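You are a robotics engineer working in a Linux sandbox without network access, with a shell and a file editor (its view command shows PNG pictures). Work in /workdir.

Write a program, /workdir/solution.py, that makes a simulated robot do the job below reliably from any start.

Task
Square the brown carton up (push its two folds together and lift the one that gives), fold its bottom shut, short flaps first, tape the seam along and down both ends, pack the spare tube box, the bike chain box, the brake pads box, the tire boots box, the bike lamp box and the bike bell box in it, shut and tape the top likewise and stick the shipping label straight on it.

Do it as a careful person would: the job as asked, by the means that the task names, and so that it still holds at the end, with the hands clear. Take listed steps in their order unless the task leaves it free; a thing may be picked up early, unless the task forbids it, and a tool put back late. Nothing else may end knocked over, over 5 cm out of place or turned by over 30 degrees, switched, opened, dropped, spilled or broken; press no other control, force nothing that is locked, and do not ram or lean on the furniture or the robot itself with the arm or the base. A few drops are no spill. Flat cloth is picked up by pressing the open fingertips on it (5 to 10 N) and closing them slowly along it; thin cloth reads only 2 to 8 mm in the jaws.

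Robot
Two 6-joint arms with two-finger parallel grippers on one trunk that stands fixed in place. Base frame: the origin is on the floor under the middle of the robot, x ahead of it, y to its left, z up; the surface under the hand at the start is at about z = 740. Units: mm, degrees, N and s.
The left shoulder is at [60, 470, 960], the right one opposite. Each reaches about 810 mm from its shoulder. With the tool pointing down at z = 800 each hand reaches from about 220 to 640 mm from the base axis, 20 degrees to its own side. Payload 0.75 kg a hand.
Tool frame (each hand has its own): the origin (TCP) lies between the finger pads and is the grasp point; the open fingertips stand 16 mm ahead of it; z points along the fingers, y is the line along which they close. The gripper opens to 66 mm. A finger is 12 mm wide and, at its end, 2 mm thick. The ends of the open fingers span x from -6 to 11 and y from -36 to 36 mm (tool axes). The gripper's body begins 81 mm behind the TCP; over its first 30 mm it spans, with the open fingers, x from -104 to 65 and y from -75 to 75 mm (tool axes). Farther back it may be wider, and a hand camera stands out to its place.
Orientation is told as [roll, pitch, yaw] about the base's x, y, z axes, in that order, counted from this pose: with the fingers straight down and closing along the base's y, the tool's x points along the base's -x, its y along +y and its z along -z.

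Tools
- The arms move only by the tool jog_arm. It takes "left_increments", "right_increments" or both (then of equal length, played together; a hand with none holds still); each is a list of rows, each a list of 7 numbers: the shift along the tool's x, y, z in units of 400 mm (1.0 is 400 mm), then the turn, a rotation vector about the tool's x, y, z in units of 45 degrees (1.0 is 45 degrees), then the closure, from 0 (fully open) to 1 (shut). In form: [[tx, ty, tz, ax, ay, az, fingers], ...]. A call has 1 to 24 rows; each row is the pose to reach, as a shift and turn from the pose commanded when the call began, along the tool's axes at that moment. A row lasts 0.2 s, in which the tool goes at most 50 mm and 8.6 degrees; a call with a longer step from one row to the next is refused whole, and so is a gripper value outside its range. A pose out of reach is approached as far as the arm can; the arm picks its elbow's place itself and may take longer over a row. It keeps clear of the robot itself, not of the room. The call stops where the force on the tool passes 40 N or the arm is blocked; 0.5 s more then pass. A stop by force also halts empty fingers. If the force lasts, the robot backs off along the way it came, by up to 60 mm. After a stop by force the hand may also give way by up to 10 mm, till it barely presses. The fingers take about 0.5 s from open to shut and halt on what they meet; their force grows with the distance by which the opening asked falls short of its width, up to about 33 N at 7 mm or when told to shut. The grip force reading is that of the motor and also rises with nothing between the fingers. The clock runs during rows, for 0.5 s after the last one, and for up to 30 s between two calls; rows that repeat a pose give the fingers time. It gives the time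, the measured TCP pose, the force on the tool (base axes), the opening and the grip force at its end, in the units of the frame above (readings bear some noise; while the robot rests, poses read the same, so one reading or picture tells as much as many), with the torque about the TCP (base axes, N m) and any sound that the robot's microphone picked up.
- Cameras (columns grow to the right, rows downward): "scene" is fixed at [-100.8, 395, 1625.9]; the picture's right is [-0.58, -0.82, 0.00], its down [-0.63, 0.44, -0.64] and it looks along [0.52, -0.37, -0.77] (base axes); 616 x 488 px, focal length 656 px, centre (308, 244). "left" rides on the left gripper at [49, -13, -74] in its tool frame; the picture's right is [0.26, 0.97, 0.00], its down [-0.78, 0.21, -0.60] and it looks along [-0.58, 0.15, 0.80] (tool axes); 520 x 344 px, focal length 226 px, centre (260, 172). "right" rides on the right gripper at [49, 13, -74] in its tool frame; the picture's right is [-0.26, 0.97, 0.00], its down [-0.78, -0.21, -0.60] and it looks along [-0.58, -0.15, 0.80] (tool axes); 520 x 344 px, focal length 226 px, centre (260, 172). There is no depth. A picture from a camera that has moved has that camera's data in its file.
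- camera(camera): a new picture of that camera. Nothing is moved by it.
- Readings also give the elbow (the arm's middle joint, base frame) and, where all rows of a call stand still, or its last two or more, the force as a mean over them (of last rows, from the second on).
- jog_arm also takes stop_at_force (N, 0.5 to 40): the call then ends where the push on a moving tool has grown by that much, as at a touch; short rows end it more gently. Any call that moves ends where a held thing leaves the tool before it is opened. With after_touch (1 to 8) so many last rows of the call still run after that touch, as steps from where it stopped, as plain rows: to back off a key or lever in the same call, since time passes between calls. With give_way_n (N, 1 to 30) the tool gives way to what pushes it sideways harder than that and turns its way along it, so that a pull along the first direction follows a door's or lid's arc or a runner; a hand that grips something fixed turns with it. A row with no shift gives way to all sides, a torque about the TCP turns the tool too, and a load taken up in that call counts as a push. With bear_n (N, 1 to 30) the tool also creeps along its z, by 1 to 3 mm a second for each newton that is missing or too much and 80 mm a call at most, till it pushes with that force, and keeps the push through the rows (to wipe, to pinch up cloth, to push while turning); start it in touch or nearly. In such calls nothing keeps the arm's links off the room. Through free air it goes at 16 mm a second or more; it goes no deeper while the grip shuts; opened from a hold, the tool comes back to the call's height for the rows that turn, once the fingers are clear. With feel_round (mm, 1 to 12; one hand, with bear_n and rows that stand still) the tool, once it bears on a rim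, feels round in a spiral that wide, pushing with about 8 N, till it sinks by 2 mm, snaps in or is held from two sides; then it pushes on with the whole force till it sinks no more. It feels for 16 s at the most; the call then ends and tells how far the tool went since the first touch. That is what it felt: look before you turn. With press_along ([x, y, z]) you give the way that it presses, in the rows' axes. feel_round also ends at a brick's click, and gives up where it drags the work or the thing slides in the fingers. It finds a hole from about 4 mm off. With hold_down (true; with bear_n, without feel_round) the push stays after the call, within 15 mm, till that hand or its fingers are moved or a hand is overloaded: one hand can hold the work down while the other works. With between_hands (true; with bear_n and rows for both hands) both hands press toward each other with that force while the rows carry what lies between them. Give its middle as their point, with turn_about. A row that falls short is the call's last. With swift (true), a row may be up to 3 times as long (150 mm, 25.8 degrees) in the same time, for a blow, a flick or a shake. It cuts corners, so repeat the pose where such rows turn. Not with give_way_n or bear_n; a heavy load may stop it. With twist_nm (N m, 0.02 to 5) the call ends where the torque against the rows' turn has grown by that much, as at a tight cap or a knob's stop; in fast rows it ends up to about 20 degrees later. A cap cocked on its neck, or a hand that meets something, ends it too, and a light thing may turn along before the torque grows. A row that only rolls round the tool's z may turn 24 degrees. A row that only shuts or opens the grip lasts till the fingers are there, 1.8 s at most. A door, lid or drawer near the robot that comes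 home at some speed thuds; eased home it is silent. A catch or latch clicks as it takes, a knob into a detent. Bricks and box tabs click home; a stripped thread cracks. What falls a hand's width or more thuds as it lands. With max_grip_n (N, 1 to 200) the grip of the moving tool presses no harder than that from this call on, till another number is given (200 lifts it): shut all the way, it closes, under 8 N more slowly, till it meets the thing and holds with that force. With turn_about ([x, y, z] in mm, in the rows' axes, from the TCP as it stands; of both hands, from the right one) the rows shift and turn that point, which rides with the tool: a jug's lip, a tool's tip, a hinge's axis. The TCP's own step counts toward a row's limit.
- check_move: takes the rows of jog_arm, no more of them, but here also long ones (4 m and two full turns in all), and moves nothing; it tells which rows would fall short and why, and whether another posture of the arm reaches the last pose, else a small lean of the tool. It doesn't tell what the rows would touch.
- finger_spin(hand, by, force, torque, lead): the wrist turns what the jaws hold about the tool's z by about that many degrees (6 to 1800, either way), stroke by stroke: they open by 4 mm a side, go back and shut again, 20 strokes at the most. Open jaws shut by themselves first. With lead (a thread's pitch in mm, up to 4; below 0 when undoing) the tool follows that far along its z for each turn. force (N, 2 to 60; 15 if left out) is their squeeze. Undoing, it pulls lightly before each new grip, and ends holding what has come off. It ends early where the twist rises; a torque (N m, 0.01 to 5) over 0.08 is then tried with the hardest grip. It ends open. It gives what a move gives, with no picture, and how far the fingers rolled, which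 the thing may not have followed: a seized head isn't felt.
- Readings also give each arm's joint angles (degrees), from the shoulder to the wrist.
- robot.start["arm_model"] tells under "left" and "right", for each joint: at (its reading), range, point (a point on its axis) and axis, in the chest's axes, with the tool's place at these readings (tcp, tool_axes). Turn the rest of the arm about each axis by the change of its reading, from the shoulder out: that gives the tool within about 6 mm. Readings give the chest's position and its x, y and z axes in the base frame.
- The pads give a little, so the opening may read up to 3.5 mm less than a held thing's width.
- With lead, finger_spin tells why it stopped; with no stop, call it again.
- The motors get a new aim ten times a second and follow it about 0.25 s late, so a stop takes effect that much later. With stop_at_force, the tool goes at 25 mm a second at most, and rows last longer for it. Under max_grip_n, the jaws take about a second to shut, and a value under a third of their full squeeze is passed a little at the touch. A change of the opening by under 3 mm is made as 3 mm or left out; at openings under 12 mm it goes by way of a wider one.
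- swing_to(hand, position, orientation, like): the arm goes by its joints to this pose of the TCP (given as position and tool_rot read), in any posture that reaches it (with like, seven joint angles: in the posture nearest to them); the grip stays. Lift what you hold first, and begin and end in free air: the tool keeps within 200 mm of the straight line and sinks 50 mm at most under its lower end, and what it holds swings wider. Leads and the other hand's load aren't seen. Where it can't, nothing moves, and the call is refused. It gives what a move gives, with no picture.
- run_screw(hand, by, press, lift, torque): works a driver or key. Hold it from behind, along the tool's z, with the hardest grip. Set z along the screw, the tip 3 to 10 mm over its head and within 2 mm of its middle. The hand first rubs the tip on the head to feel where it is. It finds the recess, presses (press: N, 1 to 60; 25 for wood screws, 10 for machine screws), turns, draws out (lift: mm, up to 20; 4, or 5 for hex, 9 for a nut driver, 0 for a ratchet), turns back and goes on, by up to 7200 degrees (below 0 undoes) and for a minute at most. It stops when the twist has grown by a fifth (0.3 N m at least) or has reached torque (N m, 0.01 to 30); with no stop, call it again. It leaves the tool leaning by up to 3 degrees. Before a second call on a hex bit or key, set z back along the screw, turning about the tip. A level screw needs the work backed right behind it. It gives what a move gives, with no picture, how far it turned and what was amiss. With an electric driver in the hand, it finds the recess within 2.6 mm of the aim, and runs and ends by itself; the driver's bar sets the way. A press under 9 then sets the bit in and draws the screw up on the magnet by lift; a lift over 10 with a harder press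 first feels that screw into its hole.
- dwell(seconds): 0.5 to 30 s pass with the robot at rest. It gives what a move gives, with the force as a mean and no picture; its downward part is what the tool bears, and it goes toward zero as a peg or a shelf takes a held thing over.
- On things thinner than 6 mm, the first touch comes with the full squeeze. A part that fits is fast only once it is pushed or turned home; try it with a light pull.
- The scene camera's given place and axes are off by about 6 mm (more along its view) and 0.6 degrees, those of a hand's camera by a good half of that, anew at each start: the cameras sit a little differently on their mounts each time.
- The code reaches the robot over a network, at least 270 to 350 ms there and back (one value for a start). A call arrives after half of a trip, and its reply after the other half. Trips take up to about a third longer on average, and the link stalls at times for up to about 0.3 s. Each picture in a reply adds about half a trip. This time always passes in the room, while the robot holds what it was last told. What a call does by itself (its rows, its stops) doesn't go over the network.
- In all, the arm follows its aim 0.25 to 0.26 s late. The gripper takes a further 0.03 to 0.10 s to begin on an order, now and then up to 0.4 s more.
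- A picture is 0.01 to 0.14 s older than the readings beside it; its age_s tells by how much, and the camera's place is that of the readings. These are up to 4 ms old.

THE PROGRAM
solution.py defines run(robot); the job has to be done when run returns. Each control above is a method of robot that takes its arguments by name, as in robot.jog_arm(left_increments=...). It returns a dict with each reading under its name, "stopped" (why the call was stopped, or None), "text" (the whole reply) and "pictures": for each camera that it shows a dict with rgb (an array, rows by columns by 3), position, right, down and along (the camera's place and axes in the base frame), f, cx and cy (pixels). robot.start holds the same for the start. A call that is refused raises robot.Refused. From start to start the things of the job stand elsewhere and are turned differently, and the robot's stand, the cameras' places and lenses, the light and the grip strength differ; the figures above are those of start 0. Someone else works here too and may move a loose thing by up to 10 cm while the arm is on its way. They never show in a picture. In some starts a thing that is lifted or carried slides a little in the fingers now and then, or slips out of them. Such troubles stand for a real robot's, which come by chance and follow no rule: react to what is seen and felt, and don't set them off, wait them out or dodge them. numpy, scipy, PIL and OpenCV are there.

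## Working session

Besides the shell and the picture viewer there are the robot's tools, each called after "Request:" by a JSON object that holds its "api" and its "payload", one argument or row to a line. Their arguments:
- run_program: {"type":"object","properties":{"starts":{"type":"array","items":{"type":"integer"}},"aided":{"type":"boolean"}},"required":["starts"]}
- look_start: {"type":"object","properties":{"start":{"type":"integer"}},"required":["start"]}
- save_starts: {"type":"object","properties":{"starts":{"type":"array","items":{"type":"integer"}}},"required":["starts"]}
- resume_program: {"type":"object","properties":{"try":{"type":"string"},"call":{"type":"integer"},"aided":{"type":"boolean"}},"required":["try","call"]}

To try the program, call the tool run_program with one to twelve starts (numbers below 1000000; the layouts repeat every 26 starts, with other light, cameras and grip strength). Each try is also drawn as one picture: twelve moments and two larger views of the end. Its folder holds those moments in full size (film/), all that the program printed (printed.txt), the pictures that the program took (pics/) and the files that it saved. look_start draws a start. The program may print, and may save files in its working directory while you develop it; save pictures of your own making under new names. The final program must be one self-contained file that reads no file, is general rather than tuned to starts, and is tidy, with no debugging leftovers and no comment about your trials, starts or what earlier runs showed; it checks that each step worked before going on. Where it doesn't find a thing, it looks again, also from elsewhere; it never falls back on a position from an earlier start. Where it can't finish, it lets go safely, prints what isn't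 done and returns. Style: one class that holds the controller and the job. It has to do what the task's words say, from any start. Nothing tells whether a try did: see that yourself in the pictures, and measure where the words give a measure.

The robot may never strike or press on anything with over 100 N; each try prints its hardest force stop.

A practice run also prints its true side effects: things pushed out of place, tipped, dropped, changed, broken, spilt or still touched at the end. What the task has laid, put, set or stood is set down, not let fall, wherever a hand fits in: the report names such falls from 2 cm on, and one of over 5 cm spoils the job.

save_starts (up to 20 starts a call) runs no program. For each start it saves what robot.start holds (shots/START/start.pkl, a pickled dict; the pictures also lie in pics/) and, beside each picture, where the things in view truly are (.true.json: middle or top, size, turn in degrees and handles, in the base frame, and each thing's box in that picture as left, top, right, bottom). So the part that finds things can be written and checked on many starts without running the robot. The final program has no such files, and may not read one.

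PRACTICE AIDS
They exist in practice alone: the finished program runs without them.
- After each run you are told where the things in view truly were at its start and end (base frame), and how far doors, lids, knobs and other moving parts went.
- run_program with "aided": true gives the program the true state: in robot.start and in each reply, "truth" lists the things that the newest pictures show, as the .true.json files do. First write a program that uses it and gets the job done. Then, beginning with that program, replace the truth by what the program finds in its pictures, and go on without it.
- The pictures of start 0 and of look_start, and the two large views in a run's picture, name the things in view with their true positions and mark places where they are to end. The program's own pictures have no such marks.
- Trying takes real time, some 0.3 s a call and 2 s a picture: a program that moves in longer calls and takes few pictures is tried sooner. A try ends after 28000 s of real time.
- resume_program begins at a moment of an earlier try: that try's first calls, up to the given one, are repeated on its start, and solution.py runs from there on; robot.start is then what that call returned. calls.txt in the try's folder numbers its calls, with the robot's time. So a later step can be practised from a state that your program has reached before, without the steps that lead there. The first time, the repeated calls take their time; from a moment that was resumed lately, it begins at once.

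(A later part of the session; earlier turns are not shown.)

Request:
{"api": "run_program", "payload": {
  "starts": [62,98,53,85,104,106,109,113,115,117,119,122],
  "aided": true
}}

```text
start 62: the program ran to its end; ended at 2922 s after 1113 calls; force stops 0; side effects: none; picture: runs/086_start62/film.png
truly, at the start (base frame, mm): brown carton middle [363.0, 75.0, 742.0], turned -83.0 degrees; spare tube box middle [675.0, 351.0, 760.0], turned 12.0 degrees; brown carton inside top [319.0, 69.0, 823.0], turned -83.0 degrees; bike chain box middle [582.0, 258.0, 752.0], turned -8.0 degrees; brake pads box middle [448.0, 385.0, 751.0], turned 32.0 degrees; tire boots box middle [471.0, 273.0, 751.0], turned -11.0 degrees; bike lamp box middle [348.0, 388.0, 757.0], turned -105.0 degrees; bike bell box middle [363.0, 246.0, 759.0], turned -101.0 degrees; shipping label middle [549.0, -493.0, 815.0], turned -67.0 degrees; brown carton back bottom flap middle [292.0, -95.0, 751.0], turned to 0.0 degrees (shut 90.0, open 0.0); brown carton front bottom flap middle [272.0, 63.0, 742.0], turned to 0.0 degrees (shut 90.0, open 0.0); brown carton left bottom flap middle [272.0, 99.0, 748.0], turned to 0.0 degrees (shut 90.0, open 0.0); brown carton back wall middle [383.0, -84.0, 751.0], turned to 178.0 degrees (shut 90.0, open 0.0); brown carton left wall middle [359.0, 110.0, 748.0], turned to 2.0 degrees (shut 90.0, open 0.0); brown carton left top flap middle [446.0, 120.0, 748.0], turned to 0.0 degrees (shut 90.0, open 0.0); brown carton front top flap middle [454.0, 86.0, 742.0], turned to 0.0 degrees (shut 90.0, open 0.0)
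truly, at the end (base frame, mm): brown carton middle [321.0, -173.0, 792.0], turned 142.0 degrees; shipping label middle [352.0, -137.0, 845.0], turned 53.0 degrees; brown carton front top flap middle [347.0, -141.0, 843.0], turned to 90.3 degrees (shut 90.0, open 0.0); brown carton left top flap middle [430.0, -156.0, 839.0], turned to 90.0 degrees (shut 90.0, open 0.0); brown carton left wall middle [463.0, -181.0, 792.0], turned to 88.9 degrees (shut 90.0, open 0.0); brown carton back top flap middle [396.0, -75.0, 843.0], turned to 90.2 degrees (shut 90.0, open 0.0); brown carton right top flap middle [312.0, -60.0, 839.0], turned to 90.3 degrees (shut 90.0, open 0.0); red tape gun middle [517.0, -313.0, 769.0], turned -3.0 degrees; label feeder middle [573.0, -483.0, 777.0], turned -67.0 degrees
truly, parts that move: brown carton back bottom flap turns from 90 (shut) to 0 (open) degrees: 0 at the start, -1.5 to 90.7 on the way, 90.1 at the end; brown carton front bottom flap turns from 90 (shut) to 0 (open) degrees: 0 at the start, 0 to 90.7 on the way, 90.3 at the end; brown carton left bottom flap turns from 90 (shut) to 0 (open) degrees: 0 at the start, 0 to 159.6 on the way, 90.1 at the end; brown carton back wall turns from 90 (shut) to 0 (open) degrees: 178 at the start, 45 to 178 on the way, 91.1 at the end; brown carton left wall turns from 90 (shut) to 0 (open) degrees: 2 at the start, 2 to 135 on the way, 88.9 at the end; brown carton left top flap turns from 90 (shut) to 0 (open) degrees: 0 at the start, 0 to 146 on the way, 90 at the end; brown carton front top flap turns from 90 (shut) to 0 (open) degrees: 0 at the start, -77 to 90.3 on the way, 90.3 at the end; brown carton back top flap turns from 90 (shut) to 0 (open) degrees: 0 at the start, -78.7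 to 90.3 on the way, 90.2 at the end
Trouble in the step "tape the bottom": the tape gun does not sit well in the fingers

start 98: the program ran to its end; ended at 2562 s after 950 calls; force stops 0; side effects: none; picture: runs/086_start98/film.png
truly, at the start (base frame, mm): spare tube box middle [554.0, 352.0, 760.0], turned 15.0 degrees; brown carton inside top [329.0, 30.0, 823.0], turned -57.0 degrees; bike chain box middle [570.0, 258.0, 752.0], turned -13.0 degrees; brake pads box middle [433.0, 344.0, 751.0], turned -22.0 degrees; tire boots box middle [436.0, 269.0, 751.0], turned 3.0 degrees; bike lamp box middle [328.0, 332.0, 757.0], turned -96.0 degrees; shipping label middle [474.0, -511.0, 815.0], turned -90.0 degrees; brown carton back bottom flap middle [377.0, -129.0, 751.0], turned to 0.0 degrees (shut 90.0, open 0.0); brown carton back wall middle [454.0, -79.0, 751.0], turned to 178.0 degrees (shut 90.0, open 0.0); brown carton front bottom flap middle [290.0, 5.0, 742.0], turned to 0.0 degrees (shut 90.0, open 0.0); brown carton left bottom flap middle [274.0, 36.0, 748.0], turned to 0.0 degrees (shut 90.0, open 0.0); brown carton left wall middle [347.0, 84.0, 748.0], turned to 2.0 degrees (shut 90.0, open 0.0); brown carton back top flap middle [530.0, -29.0, 751.0], turned to 0.0 degrees (shut 90.0, open 0.0); brown carton front top flap middle [443.0, 105.0, 742.0], turned to 0.0 degrees (shut 90.0, open 0.0); brown carton left top flap middle [421.0, 132.0, 748.0], turned to 0.0 degrees (shut 90.0, open 0.0); red tape gun middle [498.0, -358.0, 769.0], turned 3.0 degrees
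truly, at the end (base frame, mm): brown carton middle [314.0, -44.0, 792.0], turned 93.0 degrees; shipping label middle [356.0, -41.0, 845.0], turned 2.0 degrees; brown carton left top flap middle [399.0, -115.0, 839.0], turned to 90.0 degrees (shut 90.0, open 0.0); brown carton left wall middle [402.0, -156.0, 792.0], turned to 88.9 degrees (shut 90.0, open 0.0); label feeder middle [500.0, -511.0, 777.0], turned -90.0 degrees; red tape gun middle [509.0, -356.0, 769.0], turned 5.0 degrees; brown carton front top flap middle [355.0, -42.0, 843.0], turned to 90.3 degrees (shut 90.0, open 0.0); brown carton right top flap middle [393.0, 37.0, 839.0], turned to 90.2 degrees (shut 90.0, open 0.0); brown carton right wall middle [391.0, 78.0, 792.0], turned to 88.9 degrees (shut 90.0, open 0.0)
truly, parts that move: brown carton back bottom flap turns from 90 (shut) to 0 (open) degrees: 0 at the start, -2.3 to 90.7 on the way, 90.3 at the end; brown carton back wall turns from 90 (shut) to 0 (open) degrees: 178 at the start, 45 to 178 on the way, 91.1 at the end; brown carton front bottom flap turns from 90 (shut) to 0 (open) degrees: 0 at the start, -1.5 to 90.6 on the way, 90 at the end; brown carton left bottom flap turns from 90 (shut) to 0 (open) degrees: 0 at the start, 0 to 159.1 on the way, 89.7 at the end; brown carton left wall turns from 90 (shut) to 0 (open) degrees: 2 at the start, 2 to 135 on the way, 88.9 at the end; brown carton back top flap turns from 90 (shut) to 0 (open) degrees: 0 at the start, -79 to 90.3 on the way, 90.1 at the end; brown carton front top flap turns from 90 (shut) to 0 (open) degrees: 0 at the start, -77.1 to 90.3 on the way, 90.3 at the end; brown carton left top flap turns from 90 (shut) to 0 (open) degrees: 0 at the start, 0 to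 146 on the way, 90 at the end

start 53: the program ran to its end; ended at 3459 s after 1238 calls; force stops 0; side effects: none; picture: runs/086_start53/film.png
truly, at the start (base frame, mm): brown carton middle [387.0, 29.0, 742.0], turned -106.0 degrees; spare tube box middle [579.0, 356.0, 760.0], turned -11.0 degrees; brown carton inside top [344.0, 41.0, 823.0], turned -106.0 degrees; bike chain box middle [540.0, 231.0, 752.0], turned 12.0 degrees; brake pads box middle [439.0, 336.0, 751.0], turned 14.0 degrees; tire boots box middle [422.0, 253.0, 751.0], turned -17.0 degrees; bike lamp box middle [343.0, 391.0, 757.0], turned -71.0 degrees; bike bell box middle [278.0, 233.0, 759.0], turned -109.0 degrees; shipping label middle [459.0, -548.0, 815.0], turned -89.0 degrees; brown carton left bottom flap middle [312.0, 87.0, 748.0], turned to 0.0 degrees (shut 90.0, open 0.0); brown carton left wall middle [396.0, 63.0, 748.0], turned to 2.0 degrees (shut 90.0, open 0.0); brown carton back bottom flap middle [256.0, -100.0, 751.0], turned to 0.0 degrees (shut 90.0, open 0.0); brown carton front bottom flap middle [299.0, 54.0, 742.0], turned to 0.0 degrees (shut 90.0, open 0.0); brown carton back wall middle [344.0, -125.0, 751.0], turned to 178.0 degrees (shut 90.0, open 0.0); brown carton left top flap middle [481.0, 39.0, 748.0], turned to 0.0 degrees (shut 90.0, open 0.0); brown carton back top flap middle [432.0, -149.0, 751.0], turned to 0.0 degrees (shut 90.0, open 0.0)
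truly, at the end (base frame, mm): brown carton middle [343.0, -184.0, 792.0], turned 137.0 degrees; shipping label middle [371.0, -149.0, 845.0], turned 47.0 degrees; brown carton front top flap middle [370.0, -155.0, 843.0], turned to 90.3 degrees (shut 90.0, open 0.0); red tape gun middle [414.0, -370.0, 769.0], turned 8.0 degrees; brown carton left top flap middle [451.0, -176.0, 839.0], turned to 90.0 degrees (shut 90.0, open 0.0); brown carton left wall middle [482.0, -203.0, 792.0], turned to 87.8 degrees (shut 90.0, open 0.0); brown carton right top flap middle [342.0, -70.0, 839.0], turned to 90.2 degrees (shut 90.0, open 0.0); brown carton back top flap middle [423.0, -91.0, 843.0], turned to 90.2 degrees (shut 90.0, open 0.0); label feeder middle [485.0, -548.0, 777.0], turned -89.0 degrees
truly, parts that move: brown carton left bottom flap turns from 90 (shut) to 0 (open) degrees: 0 at the start, 0 to 159.2 on the way, 89.7 at the end; brown carton left wall turns from 90 (shut) to 0 (open) degrees: 2 at the start, 2 to 135 on the way, 87.8 at the end; brown carton back bottom flap turns from 90 (shut) to 0 (open) degrees: 0 at the start, -5.5 to 90.5 on the way, 90.2 at the end; brown carton front bottom flap turns from 90 (shut) to 0 (open) degrees: 0 at the start, 0 to 90.5 on the way, 90.2 at the end; brown carton back wall turns from 90 (shut) to 0 (open) degrees: 178 at the start, 45 to 178 on the way, 92.2 at the end; brown carton left top flap turns from 90 (shut) to 0 (open) degrees: 0 at the start, 0 to 146 on the way, 90 at the end; brown carton back top flap turns from 90 (shut) to 0 (open) degrees: 0 at the start, -78.3 to 90.3 on the way, 90.2 at the end; brown carton front top flap turns from 90 (shut) to 0 (open) degrees: 0 at the start, -77.6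 to 90.3 on the way, 90.3 at the end

start 85: the program ran to its end; ended at 3402 s after 1202 calls; force stops 0; side effects: none; picture: runs/086_start85/film.png
truly, at the start (base frame, mm): brown carton middle [476.0, 81.0, 742.0], turned -81.0 degrees; spare tube box middle [702.0, 389.0, 760.0], turned 3.0 degrees; brown carton inside top [432.0, 74.0, 823.0], turned -81.0 degrees; bike chain box middle [704.0, 273.0, 752.0], turned 30.0 degrees; brake pads box middle [566.0, 392.0, 751.0], turned 22.0 degrees; tire boots box middle [584.0, 293.0, 751.0], turned -14.0 degrees; bike lamp box middle [431.0, 423.0, 757.0], turned -66.0 degrees; bike bell box middle [446.0, 257.0, 759.0], turned -80.0 degrees; shipping label middle [732.0, -474.0, 815.0], turned -87.0 degrees; brown carton front bottom flap middle [386.0, 67.0, 742.0], turned to 0.0 degrees (shut 90.0, open 0.0); brown carton left bottom flap middle [384.0, 103.0, 748.0], turned to 0.0 degrees (shut 90.0, open 0.0); brown carton back bottom flap middle [410.0, -91.0, 751.0], turned to 0.0 degrees (shut 90.0, open 0.0); brown carton left wall middle [471.0, 116.0, 748.0], turned to 2.0 degrees (shut 90.0, open 0.0); brown carton back wall middle [500.0, -77.0, 751.0], turned to 178.0 degrees (shut 90.0, open 0.0); brown carton front top flap middle [566.0, 95.0, 742.0], turned to 0.0 degrees (shut 90.0, open 0.0); brown carton left top flap middle [557.0, 129.0, 748.0], turned to 0.0 degrees (shut 90.0, open 0.0)
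truly, at the end (base frame, mm): brown carton middle [381.0, -51.0, 792.0], turned 92.0 degrees; shipping label middle [423.0, -45.0, 845.0], turned 3.0 degrees; brown carton left top flap middle [464.0, -120.0, 839.0], turned to 90.0 degrees (shut 90.0, open 0.0); brown carton left wall middle [468.0, -161.0, 792.0], turned to 87.6 degrees (shut 90.0, open 0.0); brown carton front top flap middle [422.0, -49.0, 843.0], turned to 90.3 degrees (shut 90.0, open 0.0)
truly, parts that move: brown carton front bottom flap turns from 90 (shut) to 0 (open) degrees: 0 at the start, -3.3 to 90.6 on the way, 90 at the end; brown carton left bottom flap turns from 90 (shut) to 0 (open) degrees: 0 at the start, 0 to 161.8 on the way, 89.9 at the end; brown carton back bottom flap turns from 90 (shut) to 0 (open) degrees: 0 at the start, -1.5 to 90.6 on the way, 90.2 at the end; brown carton left wall turns from 90 (shut) to 0 (open) degrees: 2 at the start, 2 to 135 on the way, 87.6 at the end; brown carton back wall turns from 90 (shut) to 0 (open) degrees: 178 at the start, 45 to 178 on the way, 92.4 at the end; brown carton front top flap turns from 90 (shut) to 0 (open) degrees: 0 at the start, -77.2 to 90.3 on the way, 90.3 at the end; brown carton left top flap turns from 90 (shut) to 0 (open) degrees: 0 at the start, 0 to 146.1 on the way, 90 at the end; brown carton right bottom flap turns from 90 (shut) to 0 (open) degrees: -0 at the start, -0 to 159.6 on the way, 89.7 at the end

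start 104: the program ran to its end; ended at 2654 s after 1009 calls; force stops 0; side effects: none; picture: runs/086_start104/film.png
truly, at the start (base frame, mm): brown carton middle [420.0, -2.0, 742.0], turned -95.0 degrees; spare tube box middle [580.0, 362.0, 760.0], turned 8.0 degrees; brown carton inside top [375.0, 2.0, 823.0], turned -95.0 degrees; bike chain box middle [567.0, 252.0, 752.0], turned 6.0 degrees; brake pads box middle [394.0, 343.0, 751.0], turned -19.0 degrees; tire boots box middle [421.0, 217.0, 751.0], turned -2.0 degrees; bike lamp box middle [387.0, 424.0, 757.0], turned -95.0 degrees; bike bell box middle [303.0, 253.0, 759.0], turned -113.0 degrees; shipping label middle [506.0, -536.0, 815.0], turned -88.0 degrees; brown carton back bottom flap middle [314.0, -152.0, 751.0], turned to 0.0 degrees (shut 90.0, open 0.0); brown carton back wall middle [405.0, -161.0, 751.0], turned to 178.0 degrees (shut 90.0, open 0.0); brown carton front bottom flap middle [329.0, 7.0, 742.0], turned to 0.0 degrees (shut 90.0, open 0.0); brown carton left bottom flap middle [336.0, 41.0, 748.0], turned to 0.0 degrees (shut 90.0, open 0.0); brown carton left wall middle [423.0, 33.0, 748.0], turned to 2.0 degrees (shut 90.0, open 0.0); brown carton back top flap middle [496.0, -170.0, 751.0], turned to 0.0 degrees (shut 90.0, open 0.0); brown carton front top flap middle [511.0, -10.0, 742.0], turned to 0.0 degrees (shut 90.0, open 0.0)
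truly, at the end (base frame, mm): brown carton middle [321.0, -50.0, 792.0], turned 94.0 degrees; shipping label middle [364.0, -42.0, 845.0], turned 6.0 degrees; brown carton left top flap middle [405.0, -118.0, 839.0], turned to 90.0 degrees (shut 90.0, open 0.0); red tape gun middle [468.0, -386.0, 769.0], turned -1.0 degrees; brown carton left wall middle [410.0, -159.0, 792.0], turned to 87.6 degrees (shut 90.0, open 0.0); brown carton front top flap middle [361.0, -48.0, 843.0], turned to 90.3 degrees (shut 90.0, open 0.0); label feeder middle [532.0, -535.0, 777.0], turned -88.0 degrees; brown carton right wall middle [395.0, 74.0, 792.0], turned to 87.6 degrees (shut 90.0, open 0.0)
truly, parts that move: brown carton back bottom flap turns from 90 (shut) to 0 (open) degrees: 0 at the start, -5 to 90.6 on the way, 90.3 at the end; brown carton back wall turns from 90 (shut) to 0 (open) degrees: 178 at the start, 45 to 178 on the way, 92.4 at the end; brown carton front bottom flap turns from 90 (shut) to 0 (open) degrees: 0 at the start, 0 to 90.5 on the way, 90.2 at the end; brown carton left bottom flap turns from 90 (shut) to 0 (open) degrees: 0 at the start, 0 to 158.1 on the way, 90 at the end; brown carton left wall turns from 90 (shut) to 0 (open) degrees: 2 at the start, 2 to 135 on the way, 87.6 at the end; brown carton back top flap turns from 90 (shut) to 0 (open) degrees: 0 at the start, -77.8 to 90.3 on the way, 90.2 at the end; brown carton front top flap turns from 90 (shut) to 0 (open) degrees: 0 at the start, -75.8 to 90.3 on the way, 90.3 at the end; brown carton right bottom flap turns from 90 (shut) to 0 (open) degrees: -0 at the start, -0 to 163.5 on the way, 90 at the end
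Trouble in the step "pack the bike chain box": a move was cut short (stopped in row 8 (left hand): the held thing left the tool; the commanded pose is now the measured one)
Trouble in the step "pack the bike chain box": a move was cut short (stopped in row 7 (left hand): the held thing left the tool; the commanded pose is now the measured one)

start 106: the program ran to its end; ended at 2729 s after 1023 calls; force stops 0; side effects: none; picture: runs/086_start106/film.png
truly, at the start (base frame, mm): brown carton middle [499.0, 24.0, 742.0], turned -86.0 degrees; spare tube box middle [568.0, 375.0, 760.0], turned 6.0 degrees; brown carton inside top [454.0, 21.0, 823.0], turned -86.0 degrees; bike chain box middle [515.0, 221.0, 752.0], turned -5.0 degrees; brake pads box middle [411.0, 313.0, 751.0], turned -2.0 degrees; tire boots box middle [411.0, 242.0, 751.0], turned 4.0 degrees; bike lamp box middle [323.0, 349.0, 757.0], turned -101.0 degrees; bike bell box middle [319.0, 261.0, 759.0], turned -88.0 degrees; shipping label middle [473.0, -516.0, 815.0], turned -128.0 degrees; brown carton back bottom flap middle [418.0, -142.0, 751.0], turned to 0.0 degrees (shut 90.0, open 0.0); brown carton front bottom flap middle [408.0, 18.0, 742.0], turned to 0.0 degrees (shut 90.0, open 0.0); brown carton left bottom flap middle [409.0, 53.0, 748.0], turned to 0.0 degrees (shut 90.0, open 0.0); brown carton back wall middle [510.0, -135.0, 751.0], turned to 178.0 degrees (shut 90.0, open 0.0); brown carton left wall middle [496.0, 59.0, 748.0], turned to 2.0 degrees (shut 90.0, open 0.0); brown carton back top flap middle [601.0, -129.0, 751.0], turned to 0.0 degrees (shut 90.0, open 0.0); red tape gun middle [474.0, -332.0, 769.0], turned 17.0 degrees
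truly, at the end (base frame, mm): brown carton middle [318.0, -55.0, 792.0], turned 92.0 degrees; shipping label middle [359.0, -52.0, 845.0], turned 2.0 degrees; brown carton left top flap middle [401.0, -125.0, 839.0], turned to 90.0 degrees (shut 90.0, open 0.0); brown carton left wall middle [404.0, -166.0, 792.0], turned to 88.4 degrees (shut 90.0, open 0.0); red tape gun middle [479.0, -329.0, 769.0], turned 22.0 degrees; label feeder middle [494.0, -532.0, 777.0], turned -128.0 degrees; brown carton front top flap middle [358.0, -53.0, 843.0], turned to 90.3 degrees (shut 90.0, open 0.0); brown carton right wall middle [395.0, 67.0, 792.0], turned to 88.4 degrees (shut 90.0, open 0.0)
truly, parts that move: brown carton back bottom flap turns from 90 (shut) to 0 (open) degrees: 0 at the start, -2.4 to 90.6 on the way, 90 at the end; brown carton front bottom flap turns from 90 (shut) to 0 (open) degrees: 0 at the start, -1.6 to 90.6 on the way, 90 at the end; brown carton left bottom flap turns from 90 (shut) to 0 (open) degrees: 0 at the start, 0 to 159.1 on the way, 89.7 at the end; brown carton back wall turns from 90 (shut) to 0 (open) degrees: 178 at the start, 45 to 178 on the way, 91.6 at the end; brown carton left wall turns from 90 (shut) to 0 (open) degrees: 2 at the start, 2 to 135 on the way, 88.4 at the end; brown carton back top flap turns from 90 (shut) to 0 (open) degrees: 0 at the start, -78.3 to 90.3 on the way, 90.2 at the end; brown carton left top flap turns from 90 (shut) to 0 (open) degrees: 0 at the start, 0 to 146 on the way, 90 at the end; brown carton front top flap turns from 90 (shut) to 0 (open) degrees: 0 at the start, -77.3 to 90.3 on the way, 90.3 at the end

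start 109: the program ran to its end; ended at 2596 s after 973 calls; force stops 0; side effects: none; picture: runs/086_start109/film.png
truly, at the start (base frame, mm): brown carton middle [355.0, 50.0, 742.0], turned -63.0 degrees; spare tube box middle [463.0, 436.0, 760.0], turned 7.0 degrees; brown carton inside top [315.0, 30.0, 823.0], turned -63.0 degrees; bike chain box middle [518.0, 245.0, 752.0], turned 15.0 degrees; brake pads box middle [506.0, 358.0, 751.0], turned 1.0 degrees; tire boots box middle [409.0, 239.0, 751.0], turned -10.0 degrees; bike lamp box middle [344.0, 334.0, 757.0], turned -110.0 degrees; bike bell box middle [272.0, 249.0, 759.0], turned -94.0 degrees; shipping label middle [551.0, -533.0, 815.0], turned -85.0 degrees; brown carton left top flap middle [417.0, 120.0, 748.0], turned to 0.0 degrees (shut 90.0, open 0.0); brown carton left wall middle [339.0, 81.0, 748.0], turned to 2.0 degrees (shut 90.0, open 0.0); brown carton front top flap middle [437.0, 90.0, 742.0], turned to 0.0 degrees (shut 90.0, open 0.0); brown carton left bottom flap middle [261.0, 42.0, 748.0], turned to 0.0 degrees (shut 90.0, open 0.0); brown carton front bottom flap middle [273.0, 9.0, 742.0], turned to 0.0 degrees (shut 90.0, open 0.0); brown carton back bottom flap middle [345.0, -134.0, 751.0], turned to 0.0 degrees (shut 90.0, open 0.0); brown carton back wall middle [426.0, -93.0, 751.0], turned to 178.0 degrees (shut 90.0, open 0.0)
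truly, at the end (base frame, mm): brown carton middle [324.0, -48.0, 792.0], turned 90.0 degrees; shipping label middle [364.0, -48.0, 845.0], turned 0.0 degrees; brown carton left top flap middle [404.0, -122.0, 839.0], turned to 90.0 degrees (shut 90.0, open 0.0); brown carton left wall middle [405.0, -163.0, 792.0], turned to 88.2 degrees (shut 90.0, open 0.0); red tape gun middle [482.0, -334.0, 769.0], turned 21.0 degrees; brown carton front top flap middle [365.0, -48.0, 843.0], turned to 90.2 degrees (shut 90.0, open 0.0); brown carton right top flap middle [407.0, 30.0, 839.0], turned to 90.3 degrees (shut 90.0, open 0.0); brown carton right wall middle [406.0, 71.0, 792.0], turned to 88.2 degrees (shut 90.0, open 0.0)
truly, parts that move: brown carton left top flap turns from 90 (shut) to 0 (open) degrees: 0 at the start, 0 to 146.1 on the way, 90 at the end; brown carton left wall turns from 90 (shut) to 0 (open) degrees: 2 at the start, 2 to 135 on the way, 88.2 at the end; brown carton front top flap turns from 90 (shut) to 0 (open) degrees: 0 at the start, -77.5 to 90.3 on the way, 90.2 at the end; brown carton left bottom flap turns from 90 (shut) to 0 (open) degrees: 0 at the start, 0 to 158.6 on the way, 89.7 at the end; brown carton front bottom flap turns from 90 (shut) to 0 (open) degrees: 0 at the start, 0 to 90.6 on the way, 90 at the end; brown carton back bottom flap turns from 90 (shut) to 0 (open) degrees: 0 at the start, -1.5 to 90.7 on the way, 90 at the end; brown carton back wall turns from 90 (shut) to 0 (open) degrees: 178 at the start, 45 to 178 on the way, 91.8 at the end; brown carton back top flap turns from 90 (shut) to 0 (open) degrees: 0 at the start, -79.1 to 90.3 on the way, 90.1 at the end

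start 113: the program ran to its end; ended at 2697 s after 996 calls; force stops 0; side effects: none; picture: runs/086_start113/film.png
truly, at the start (base frame, mm): spare tube box middle [522.0, 356.0, 760.0], turned 6.0 degrees; brown carton inside top [406.0, 12.0, 823.0], turned -123.0 degrees; bike chain box middle [562.0, 237.0, 752.0], turned 34.0 degrees; brake pads box middle [403.0, 330.0, 751.0], turned 2.0 degrees; tire boots box middle [411.0, 250.0, 751.0], turned -9.0 degrees; bike lamp box middle [298.0, 396.0, 757.0], turned -66.0 degrees; bike bell box middle [303.0, 236.0, 759.0], turned -125.0 degrees; shipping label middle [566.0, -507.0, 815.0], turned -101.0 degrees; brown carton back bottom flap middle [279.0, -95.0, 751.0], turned to 0.0 degrees (shut 90.0, open 0.0); brown carton back wall middle [355.0, -146.0, 751.0], turned to 178.0 degrees (shut 90.0, open 0.0); brown carton front bottom flap middle [367.0, 38.0, 742.0], turned to 0.0 degrees (shut 90.0, open 0.0); brown carton back top flap middle [431.0, -196.0, 751.0], turned to 0.0 degrees (shut 90.0, open 0.0); brown carton left bottom flap middle [390.0, 65.0, 748.0], turned to 0.0 degrees (shut 90.0, open 0.0); brown carton left wall middle [463.0, 17.0, 748.0], turned to 2.0 degrees (shut 90.0, open 0.0); brown carton front top flap middle [520.0, -63.0, 742.0], turned to 0.0 degrees (shut 90.0, open 0.0); brown carton left top flap middle [536.0, -31.0, 748.0], turned to 0.0 degrees (shut 90.0, open 0.0)
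truly, at the end (base frame, mm): brown carton middle [316.0, -48.0, 792.0], turned 92.0 degrees; shipping label middle [358.0, -44.0, 845.0], turned 2.0 degrees; brown carton left top flap middle [399.0, -120.0, 839.0], turned to 90.0 degrees (shut 90.0, open 0.0); brown carton left wall middle [402.0, -160.0, 792.0], turned to 88.4 degrees (shut 90.0, open 0.0); red tape gun middle [478.0, -344.0, 769.0], turned 5.0 degrees; brown carton front top flap middle [357.0, -47.0, 843.0], turned to 90.3 degrees (shut 90.0, open 0.0); brown carton right wall middle [395.0, 73.0, 792.0], turned to 88.4 degrees (shut 90.0, open 0.0); brown carton right top flap middle [397.0, 33.0, 839.0], turned to 90.0 degrees (shut 90.0, open 0.0)
truly, parts that move: brown carton back bottom flap turns from 90 (shut) to 0 (open) degrees: 0 at the start, -1.6 to 90.7 on the way, 90.3 at the end; brown carton back wall turns from 90 (shut) to 0 (open) degrees: 178 at the start, 45 to 178 on the way, 91.6 at the end; brown carton front bottom flap turns from 90 (shut) to 0 (open) degrees: 0 at the start, 0 to 90.5 on the way, 90.2 at the end; brown carton back top flap turns from 90 (shut) to 0 (open) degrees: 0 at the start, -78.4 to 90.3 on the way, 90.1 at the end; brown carton left bottom flap turns from 90 (shut) to 0 (open) degrees: 0 at the start, 0 to 158.4 on the way, 89.7 at the end; brown carton left wall turns from 90 (shut) to 0 (open) degrees: 2 at the start, 2 to 135 on the way, 88.4 at the end; brown carton front top flap turns from 90 (shut) to 0 (open) degrees: 0 at the start, -76.8 to 90.3 on the way, 90.3 at the end; brown carton left top flap turns from 90 (shut) to 0 (open) degrees: 0 at the start, 0 to 146.1 on the way, 90 at the end

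start 115: the program ran to its end; ended at 3354 s after 1203 calls; force stops 0; side effects: none; picture: runs/086_start115/film.png
truly, at the start (base frame, mm): brown carton middle [417.0, 49.0, 742.0], turned -70.0 degrees; spare tube box middle [465.0, 436.0, 760.0], turned -13.0 degrees; brown carton inside top [375.0, 34.0, 823.0], turned -70.0 degrees; bike chain box middle [546.0, 258.0, 752.0], turned 16.0 degrees; brake pads box middle [527.0, 350.0, 751.0], turned -10.0 degrees; tire boots box middle [399.0, 292.0, 751.0], turned 30.0 degrees; bike lamp box middle [286.0, 362.0, 757.0], turned -62.0 degrees; bike bell box middle [309.0, 246.0, 759.0], turned -78.0 degrees; shipping label middle [515.0, -530.0, 815.0], turned -79.0 degrees; brown carton back bottom flap middle [385.0, -132.0, 751.0], turned to 0.0 degrees (shut 90.0, open 0.0); brown carton front bottom flap middle [331.0, 18.0, 742.0], turned to 0.0 degrees (shut 90.0, open 0.0); brown carton back wall middle [471.0, -102.0, 751.0], turned to 178.0 degrees (shut 90.0, open 0.0); brown carton left bottom flap middle [323.0, 52.0, 748.0], turned to 0.0 degrees (shut 90.0, open 0.0); brown carton left wall middle [406.0, 82.0, 748.0], turned to 2.0 degrees (shut 90.0, open 0.0); brown carton back top flap middle [557.0, -71.0, 751.0], turned to 0.0 degrees (shut 90.0, open 0.0); brown carton front top flap middle [503.0, 80.0, 742.0], turned to 0.0 degrees (shut 90.0, open 0.0)
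truly, at the end (base frame, mm): brown carton middle [327.0, -190.0, 792.0], turned 142.0 degrees; shipping label middle [354.0, -156.0, 845.0], turned 52.0 degrees; brown carton front top flap middle [352.0, -158.0, 843.0], turned to 90.3 degrees (shut 90.0, open 0.0); brown carton left top flap middle [435.0, -172.0, 839.0], turned to 90.0 degrees (shut 90.0, open 0.0); brown carton left wall middle [468.0, -197.0, 792.0], turned to 88.4 degrees (shut 90.0, open 0.0); brown carton back top flap middle [400.0, -91.0, 843.0], turned to 90.2 degrees (shut 90.0, open 0.0); brown carton right top flap middle [317.0, -77.0, 839.0], turned to 90.3 degrees (shut 90.0, open 0.0); red tape gun middle [498.0, -334.0, 769.0], turned -2.0 degrees; label feeder middle [540.0, -525.0, 777.0], turned -79.0 degrees
truly, parts that move: brown carton back bottom flap turns from 90 (shut) to 0 (open) degrees: 0 at the start, -3.7 to 90.6 on the way, 90 at the end; brown carton front bottom flap turns from 90 (shut) to 0 (open) degrees: 0 at the start, 0 to 90.6 on the way, 90.2 at the end; brown carton back wall turns from 90 (shut) to 0 (open) degrees: 178 at the start, 45 to 178 on the way, 91.6 at the end; brown carton left bottom flap turns from 90 (shut) to 0 (open) degrees: 0 at the start, 0 to 159.2 on the way, 89.7 at the end; brown carton left wall turns from 90 (shut) to 0 (open) degrees: 2 at the start, 2 to 135 on the way, 88.4 at the end; brown carton back top flap turns from 90 (shut) to 0 (open) degrees: 0 at the start, -77.8 to 90.3 on the way, 90.2 at the end; brown carton front top flap turns from 90 (shut) to 0 (open) degrees: 0 at the start, -76.1 to 90.3 on the way, 90.3 at the end; brown carton left top flap turns from 90 (shut) to 0 (open) degrees: 0 at the start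, 0 to 146 on the way, 90 at the end

start 117: the program ran to its end; ended at 2758 s after 1000 calls; force stops 0; side effects: none; picture: runs/086_start117/film.png
truly, at the start (base frame, mm): brown carton middle [481.0, 69.0, 742.0], turned -98.0 degrees; spare tube box middle [532.0, 344.0, 760.0], turned 10.0 degrees; brown carton inside top [437.0, 75.0, 823.0], turned -98.0 degrees; bike chain box middle [541.0, 245.0, 752.0], turned -6.0 degrees; brake pads box middle [416.0, 334.0, 751.0], turned 9.0 degrees; tire boots box middle [430.0, 253.0, 751.0], turned -6.0 degrees; bike lamp box middle [306.0, 333.0, 757.0], turned -85.0 degrees; bike bell box middle [318.0, 226.0, 759.0], turned -106.0 degrees; shipping label middle [428.0, -542.0, 815.0], turned -89.0 degrees; brown carton back bottom flap middle [369.0, -77.0, 751.0], turned to 0.0 degrees (shut 90.0, open 0.0); brown carton left bottom flap middle [399.0, 116.0, 748.0], turned to 0.0 degrees (shut 90.0, open 0.0); brown carton left wall middle [486.0, 104.0, 748.0], turned to 2.0 degrees (shut 90.0, open 0.0); brown carton front bottom flap middle [391.0, 81.0, 742.0], turned to 0.0 degrees (shut 90.0, open 0.0); brown carton left top flap middle [572.0, 92.0, 748.0], turned to 0.0 degrees (shut 90.0, open 0.0); brown carton back wall middle [460.0, -89.0, 751.0], turned to 178.0 degrees (shut 90.0, open 0.0); brown carton front top flap middle [572.0, 57.0, 742.0], turned to 0.0 degrees (shut 90.0, open 0.0)
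truly, at the end (base frame, mm): brown carton middle [316.0, -48.0, 792.0], turned 92.0 degrees; shipping label middle [359.0, -47.0, 845.0], turned 2.0 degrees; brown carton left top flap middle [399.0, -120.0, 839.0], turned to 90.0 degrees (shut 90.0, open 0.0); brown carton left wall middle [402.0, -160.0, 792.0], turned to 88.4 degrees (shut 90.0, open 0.0); red tape gun middle [481.0, -360.0, 769.0], turned -10.0 degrees; label feeder middle [454.0, -541.0, 777.0], turned -89.0 degrees; brown carton front top flap middle [357.0, -47.0, 843.0], turned to 90.3 degrees (shut 90.0, open 0.0); brown carton right wall middle [394.0, 73.0, 792.0], turned to 88.4 degrees (shut 90.0, open 0.0); brown carton right top flap middle [396.0, 33.0, 839.0], turned to 90.1 degrees (shut 90.0, open 0.0)
truly, parts that move: brown carton back bottom flap turns from 90 (shut) to 0 (open) degrees: 0 at the start, -1.5 to 90.7 on the way, 90 at the end; brown carton left bottom flap turns from 90 (shut) to 0 (open) degrees: 0 at the start, 0 to 159.5 on the way, 89.7 at the end; brown carton left wall turns from 90 (shut) to 0 (open) degrees: 2 at the start, 2 to 135 on the way, 88.4 at the end; brown carton front bottom flap turns from 90 (shut) to 0 (open) degrees: 0 at the start, 0 to 90.6 on the way, 90 at the end; brown carton left top flap turns from 90 (shut) to 0 (open) degrees: 0 at the start, 0 to 146 on the way, 90 at the end; brown carton back wall turns from 90 (shut) to 0 (open) degrees: 178 at the start, 45 to 178 on the way, 91.6 at the end; brown carton front top flap turns from 90 (shut) to 0 (open) degrees: 0 at the start, -77.2 to 90.3 on the way, 90.3 at the end; brown carton back top flap turns from 90 (shut) to 0 (open) degrees: 0 at the start, -79.4 to 90.3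 on the way, 90.1 at the end

start 119: the program ran to its end; ended at 2783 s after 1019 calls; force stops 0; side effects: none; picture: runs/086_start119/film.png
truly, at the start (base frame, mm): brown carton middle [371.0, 68.0, 742.0], turned -76.0 degrees; spare tube box middle [549.0, 388.0, 760.0], turned -27.0 degrees; brown carton inside top [328.0, 57.0, 823.0], turned -76.0 degrees; bike chain box middle [563.0, 269.0, 752.0], turned -4.0 degrees; brake pads box middle [399.0, 332.0, 751.0], turned 28.0 degrees; tire boots box middle [424.0, 248.0, 751.0], turned -8.0 degrees; bike lamp box middle [307.0, 321.0, 757.0], turned -94.0 degrees; bike bell box middle [310.0, 237.0, 759.0], turned -97.0 degrees; shipping label middle [388.0, -530.0, 815.0], turned -103.0 degrees; brown carton back bottom flap middle [322.0, -110.0, 751.0], turned to 0.0 degrees (shut 90.0, open 0.0); brown carton front bottom flap middle [282.0, 45.0, 742.0], turned to 0.0 degrees (shut 90.0, open 0.0); brown carton back wall middle [410.0, -87.0, 751.0], turned to 178.0 degrees (shut 90.0, open 0.0); brown carton left bottom flap middle [277.0, 80.0, 748.0], turned to 0.0 degrees (shut 90.0, open 0.0); brown carton left top flap middle [447.0, 124.0, 748.0], turned to 0.0 degrees (shut 90.0, open 0.0); brown carton left wall middle [362.0, 102.0, 748.0], turned to 2.0 degrees (shut 90.0, open 0.0); brown carton front top flap middle [459.0, 91.0, 742.0], turned to 0.0 degrees (shut 90.0, open 0.0)
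truly, at the end (base frame, mm): brown carton middle [317.0, -48.0, 792.0], turned 92.0 degrees; shipping label middle [388.0, -530.0, 815.0], turned -103.0 degrees; label feeder middle [413.0, -536.0, 777.0], turned -103.0 degrees; brown carton left top flap middle [400.0, -119.0, 839.0], turned to 90.0 degrees (shut 90.0, open 0.0); brown carton left wall middle [402.0, -160.0, 792.0], turned to 88.3 degrees (shut 90.0, open 0.0); red tape gun middle [487.0, -346.0, 769.0], turned 3.0 degrees; brown carton front top flap middle [357.0, -47.0, 843.0], turned to 90.2 degrees (shut 90.0, open 0.0); brown carton right top flap middle [397.0, 33.0, 839.0], turned to 90.2 degrees (shut 90.0, open 0.0); brown carton right wall middle [395.0, 74.0, 792.0], turned to 88.3 degrees (shut 90.0, open 0.0)
truly, parts that move: brown carton back bottom flap turns from 90 (shut) to 0 (open) degrees: 0 at the start, -2.5 to 90.6 on the way, 90 at the end; brown carton front bottom flap turns from 90 (shut) to 0 (open) degrees: 0 at the start, -1.5 to 90.6 on the way, 90 at the end; brown carton back wall turns from 90 (shut) to 0 (open) degrees: 178 at the start, 45 to 178 on the way, 91.7 at the end; brown carton left bottom flap turns from 90 (shut) to 0 (open) degrees: 0 at the start, 0 to 159.6 on the way, 89.7 at the end; brown carton left top flap turns from 90 (shut) to 0 (open) degrees: 0 at the start, 0 to 146 on the way, 90 at the end; brown carton left wall turns from 90 (shut) to 0 (open) degrees: 2 at the start, 2 to 135 on the way, 88.3 at the end; brown carton front top flap turns from 90 (shut) to 0 (open) degrees: 0 at the start, -77.2 to 90.3 on the way, 90.2 at the end; brown carton back top flap turns from 90 (shut) to 0 (open) degrees: 0 at the start, -79 to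 90.3 on the way, 90.3 at the end
Trouble in the step "lay the label on": the label is not in the fingers
Trouble in the step "lay the label on": a move was cut short (out of reach)
Trouble in the step "lay the label on": a move was cut short (out of reach)
Trouble in the step "lay the label on": a move was cut short (out of reach)
Trouble in the step "lay the label on": the label is not in the fingers

start 122: the program ran to its end; ended at 2632 s after 963 calls; force stops 0; side effects: none; picture: runs/086_start122/film.png
truly, at the start (base frame, mm): brown carton middle [464.0, 85.0, 742.0], turned -88.0 degrees; spare tube box middle [621.0, 405.0, 760.0], turned -41.0 degrees; brown carton inside top [419.0, 83.0, 823.0], turned -88.0 degrees; bike chain box middle [609.0, 297.0, 752.0], turned -18.0 degrees; brake pads box middle [483.0, 448.0, 751.0], turned 13.0 degrees; tire boots box middle [449.0, 306.0, 751.0], turned -17.0 degrees; bike lamp box middle [365.0, 378.0, 757.0], turned -98.0 degrees; bike bell box middle [352.0, 299.0, 759.0], turned -84.0 degrees; shipping label middle [472.0, -487.0, 815.0], turned -123.0 degrees; brown carton back bottom flap middle [379.0, -79.0, 751.0], turned to 0.0 degrees (shut 90.0, open 0.0); brown carton right bottom flap middle [385.0, -114.0, 745.0], turned to -0.0 degrees (shut 90.0, open 0.0); brown carton left wall middle [462.0, 120.0, 748.0], turned to 2.0 degrees (shut 90.0, open 0.0); brown carton front bottom flap middle [373.0, 81.0, 742.0], turned to 0.0 degrees (shut 90.0, open 0.0); brown carton left bottom flap middle [375.0, 116.0, 748.0], turned to 0.0 degrees (shut 90.0, open 0.0); brown carton back wall middle [471.0, -75.0, 751.0], turned to 178.0 degrees (shut 90.0, open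 0.0); brown carton left top flap middle [550.0, 123.0, 748.0], turned to 0.0 degrees (shut 90.0, open 0.0)
truly, at the end (base frame, mm): brown carton middle [328.0, -179.0, 792.0], turned 141.0 degrees; shipping label middle [355.0, -143.0, 845.0], turned 51.0 degrees; brown carton front top flap middle [353.0, -147.0, 843.0], turned to 90.3 degrees (shut 90.0, open 0.0); brown carton left top flap middle [436.0, -162.0, 839.0], turned to 90.0 degrees (shut 90.0, open 0.0); label feeder middle [493.0, -501.0, 777.0], turned -123.0 degrees; brown carton left wall middle [468.0, -187.0, 792.0], turned to 88.3 degrees (shut 90.0, open 0.0); brown carton back top flap middle [401.0, -80.0, 843.0], turned to 90.2 degrees (shut 90.0, open 0.0); brown carton right top flap middle [319.0, -65.0, 839.0], turned to 90.2 degrees (shut 90.0, open 0.0); red tape gun middle [537.0, -336.0, 769.0], turned -1.0 degrees
truly, parts that move: brown carton back bottom flap turns from 90 (shut) to 0 (open) degrees: 0 at the start, -4 to 90.7 on the way, 90.2 at the end; brown carton right bottom flap turns from 90 (shut) to 0 (open) degrees: -0 at the start, -0 to 163.9 on the way, 89.7 at the end; brown carton left wall turns from 90 (shut) to 0 (open) degrees: 2 at the start, 2 to 135 on the way, 88.3 at the end; brown carton front bottom flap turns from 90 (shut) to 0 (open) degrees: 0 at the start, -0.2 to 90.5 on the way, 90 at the end; brown carton left bottom flap turns from 90 (shut) to 0 (open) degrees: 0 at the start, 0 to 154.8 on the way, 89.7 at the end; brown carton back wall turns from 90 (shut) to 0 (open) degrees: 178 at the start, 45 to 178 on the way, 91.7 at the end; brown carton left top flap turns from 90 (shut) to 0 (open) degrees: 0 at the start, 0 to 146 on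 the way, 90 at the end; brown carton back top flap turns from 90 (shut) to 0 (open) degrees: 0 at the start, -78.1 to 90.3 on the way, 90.2 at the end
```

```bash
cd /workdir; awk '/== label/,0' runs/086_start119/log.txt | grep -vE 'match_carton|  true k|  true f|  true l' | cut -c1-170 | head -90
```

```text
== label
#860 set_grip l[301 376 1090]e[-3 1 0]F[1 2 2] r[302 -374 1094]e[-2 0 4]F[0 2 -4]
#861 bend l[450 190 998]e[0 -1 -2]F[-4 5 0]
#864 bend l[286 -42 895]e[0 -1 -1]F[-4 5 3]
#865 bend l[285 -39 803]e[0 0 -1]F[-4 7 2]
#866 bend r[476 -287 983]e[-1 0 1]F[-10 -1 -1]
#867 bend r[513 -232 807]e[0 0 3]F[-13 -2 2]
   fit carton_stays<approach stays 0.59 [-4.7  4.3 56. ]
#869 bend l[285 -41 896]e[0 0 0]F[4 -8 -5]
#870 bend l[402 60 948]e[0 1 -4]F[4 -6 -5]
#873 bend l[302 375 1090]e[-1 0 0]F[6 -1 0]
#874 set_grip l[302 375 1091]e[-2 0 2]F[4 -2 2]
#875 bend r[421 -321 1051]e[0 1 1]F[8 2 2]
#876 bend r[304 -377 1091]e[0 -2 2]F[4 -2 4]
#877 set_grip r[303 -377 1091]e[0 -2 1]F[-2 2 -1]
  carton [ 398.7 -135.7  844. ] from expected [0. 0.] -0.1
#881 set_grip l[302 374 1091]e[-2 0 1]F[3 -2 1] r[304 -377 1091]e[0 -2 1]F[-1 2 -2]
#882 bend l[451 191 999]e[1 -1 -2]F[-6 6 -1]
#885 bend l[284 -41 895]e[-1 0 -1]F[-4 6 3]
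#886 bend l[284 -38 804]e[-1 1 0]F[-3 7 4]
#887 bend r[476 -287 981]e[-1 0 -1]F[-9 -2 -1]
#888 bend r[513 -233 807]e[0 0 3]F[-12 -4 2]
  plans carry<slide_for {'left': ((-45, -1), 19), 'right': ((-15, -1), 20)}
#889 squeeze l[308 -56 803]e[0 1 -1]F[-5 7 4] r[490 -214 802]e[0 0 -2]F[15 4 -5]
#890 squeeze l[308 -57 803]e[0 1 -1]F[-10 12 5] r[489 -214 802]e[0 0 -2]F[10 -4 -1]
#891 squeeze l[370 53 804]e[-10 -5 0]F[-10 12 3] r[424 -180 803]e[4 -3 -1]F[10 -6 -1]
#892 squeeze l[396 77 804]e[-5 -2 0]F[-12 11 1] r[401 -162 803]e[2 -3 -1]F[8 -5 0]
#893 squeeze l[401 81 805]e[0 1 1]F[-8 4 4] r[401 -163 804]e[1 -3 0]F[7 1 -2]
#894 squeeze l[398 110 803]e[-1 1 -1]F[10 -5 -6] r[399 -190 804]e[-2 0 0]F[7 3 -6]
#895 bend l[398 108 894]e[-2 0 -1]F[7 -4 -6]
#896 bend l[605 292 1174]e[1 1 0]F[11 -2 0]
#899 bend l[303 375 1091]e[-1 0 1]F[4 -2 2]
#900 set_grip l[303 375 1091]e[-1 0 1]F[3 -2 1]
#901 bend r[315 -355 1082]e[-2 0 2]F[2 2 -3]
#902 bend r[303 -376 1092]e[-1 -1 3]F[2 0 -4]
#903 set_grip r[302 -376 1092]e[-1 -1 2]F[0 1 -4]
  carton [397.  -41.6 844. ] from expected [-3.  -1.6] 1.9
  at 396,-41,1 = 17
#907 bend r[384 -518 973]e[-1 0 -2]F[-7 0 -2]
   fit locate<see_label 0 0.83 [0.1 1.2 0. ]
  true shipping label off [3.  1.1] -0.1 z 815.0 tilt 0
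#909 set_grip r[384 -520 973]e[0 -1 -2]F[-5 -1 -1]g25.4
#910 bend r[431 -349 896]e[0 -1 -1]F[1 0 4]g25.4
#913 bend r[356 -499 912]e[-1 -1 -1]F[2 0 4]g25.4
#914 bend r[327 -518 859]e[-1 -1 -1]F[3 1 4]g25.4
#915 take_label r[328 -516 827]e[0 0 0]F[-1 -1 6]g25.4
#916 take_label r[346 -517 827]e[2 3 0]F[-4 -1 -8]g10.5
#917 take_label r[347 -517 827]e[3 3 0]F[-2 0 0]
#918 take_label r[325 -515 911]e[1 1 -1]F[0 0 -7]
#919 take_label r[324 -515 955]e[0 1 0]F[0 0 -5]
#920 bend r[360 -74 983]e[-4 1 -2]F[-5 -5 0]
#921 bend r[355 -62 958]e[-4 1 -2]F[-5 -6 1]
   fit look_at_label<lay_label label 0.00 [0. 0. 0. 0. 0. 0.]
TROUBLE 924 the label is not in the fingers ['lay_label']
  see 925 trouble ktf=90 kw=91 ftf=90 ltf=90 lw=88 rtf=90 rw=88 off [ 0.7 -0.4  0.8 -1.4] 0.9
#926 retreat l[303 374 1091]e[-1 -1 1]F[2 -1 2] r[357 -62 958]e[-3 2 -2]F[-6 -5 2]
#927 bend r[428 -127 1002]e[0 1 2]F[6 2 -3]
#930 bend r[302 -375 1090]e[-2 0 1]F[4 2 1]
#931 set_grip r[301 -374 1091]e[-2 1 1]F[4 1 3]
  carton [397.  -41.8 844. ] from expected [ 0.  -0.1] -0.0
  at 397,-41,1 = 17
#935 bend r[385 -518 973]e[0 -1 -2]F[-7 -1 -2]
   fit locate<see_label 0 0.83 [ 0.2 -0.3 -0. ]
  true shipping label off [2.8 1.5] -0.1 z 815.0 tilt 0
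#937 set_grip r[385 -519 973]e[0 -1 -2]F[-6 -1 -2]g25.4
#938 bend r[430 -348 895]e[0 0 -2]F[2 -1 4]g25.4
#941 bend r[356 -500 911]e[-2 -2 -2]F[2 -1 3]g25.4
#942 bend r[326 -518 859]e[-2 -1 -1]F[2 2 4]g25.4
#943 take_label r[329 -516 828]e[0 0 0]F[-2 0 6]g25.4
TROUBLE 943 a move was cut short (out of reach) ['lay_label', 'take_label', 'go', 'follow']
  see 944 trouble ktf=90 kw=91 ftf=90 ltf=90 lw=88 rtf=90 rw=88 off [ 0.7 -0.2  0.8 -1.4] 0.9
#945 retreat l[303 375 1090]e[-1 -1 1]F[1 -2 2] r[329 -516 828]e[0 0 0]F[-2 0 5]g25.4
#946 bend r[333 -514 924]e[-1 -1 1]F[1 4 -6]g25.4
#947 bend r[422 -367 934]e[1 0 1]F[0 3 -4]g25.4
#950 bend r[303 -375 1091]e[-1 0 2]F[0 2 -4]g25.4
#951 set_grip r[303 -375 1091]e[-1 0 1]F[-1 1 -1]
  carton [397.  -42.1 844. ] from expected [ 0.  -0.4] 0.0
  at 397,-42,1 = 17
#955 bend r[384 -519 972]e[-1 -1 -2]F[-7 -2 -3]
   fit locate<see_label 0 0.83 [-0.2  0.2  0. ]
  true shipping label off [3.  1.3] -0.1 z 815.0 tilt 0
#957 set_grip r[385 -519 973]e[0 -1 -1]F[-7 -1 -2]g25.4
#958 bend r[431 -349 895]e[0 0 -2]F[1 -1 4]g25.4
#961 bend r[356 -500 911]e[-1 -1 -2]F[3 0 2]g25.4
#962 bend r[327 -518 859]e[-1 -1 -1]F[1 1 1]g25.4
#963 take_label r[328 -517 829]e[0 0 0]F[-2 -1 6]g25.4
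TROUBLE 963 a move was cut short (out of reach) ['lay_label', 'take_label', 'go', 'follow']
  see 964 trouble ktf=90 kw=91 ftf=90 ltf=90 lw=88 rtf=90 rw=88 off [ 0.6  0.1  0.8 -1.4] 0.9
#965 retreat l[303 375 1090]e[-1 -1 1]F[3 -2 1] r[328 -517 828]e[-1 0 -1]F[-1 -1 5]g25.4
#966 bend r[390 -476 947]e[1 2 0]F[0 -1 -7]g25.4
```

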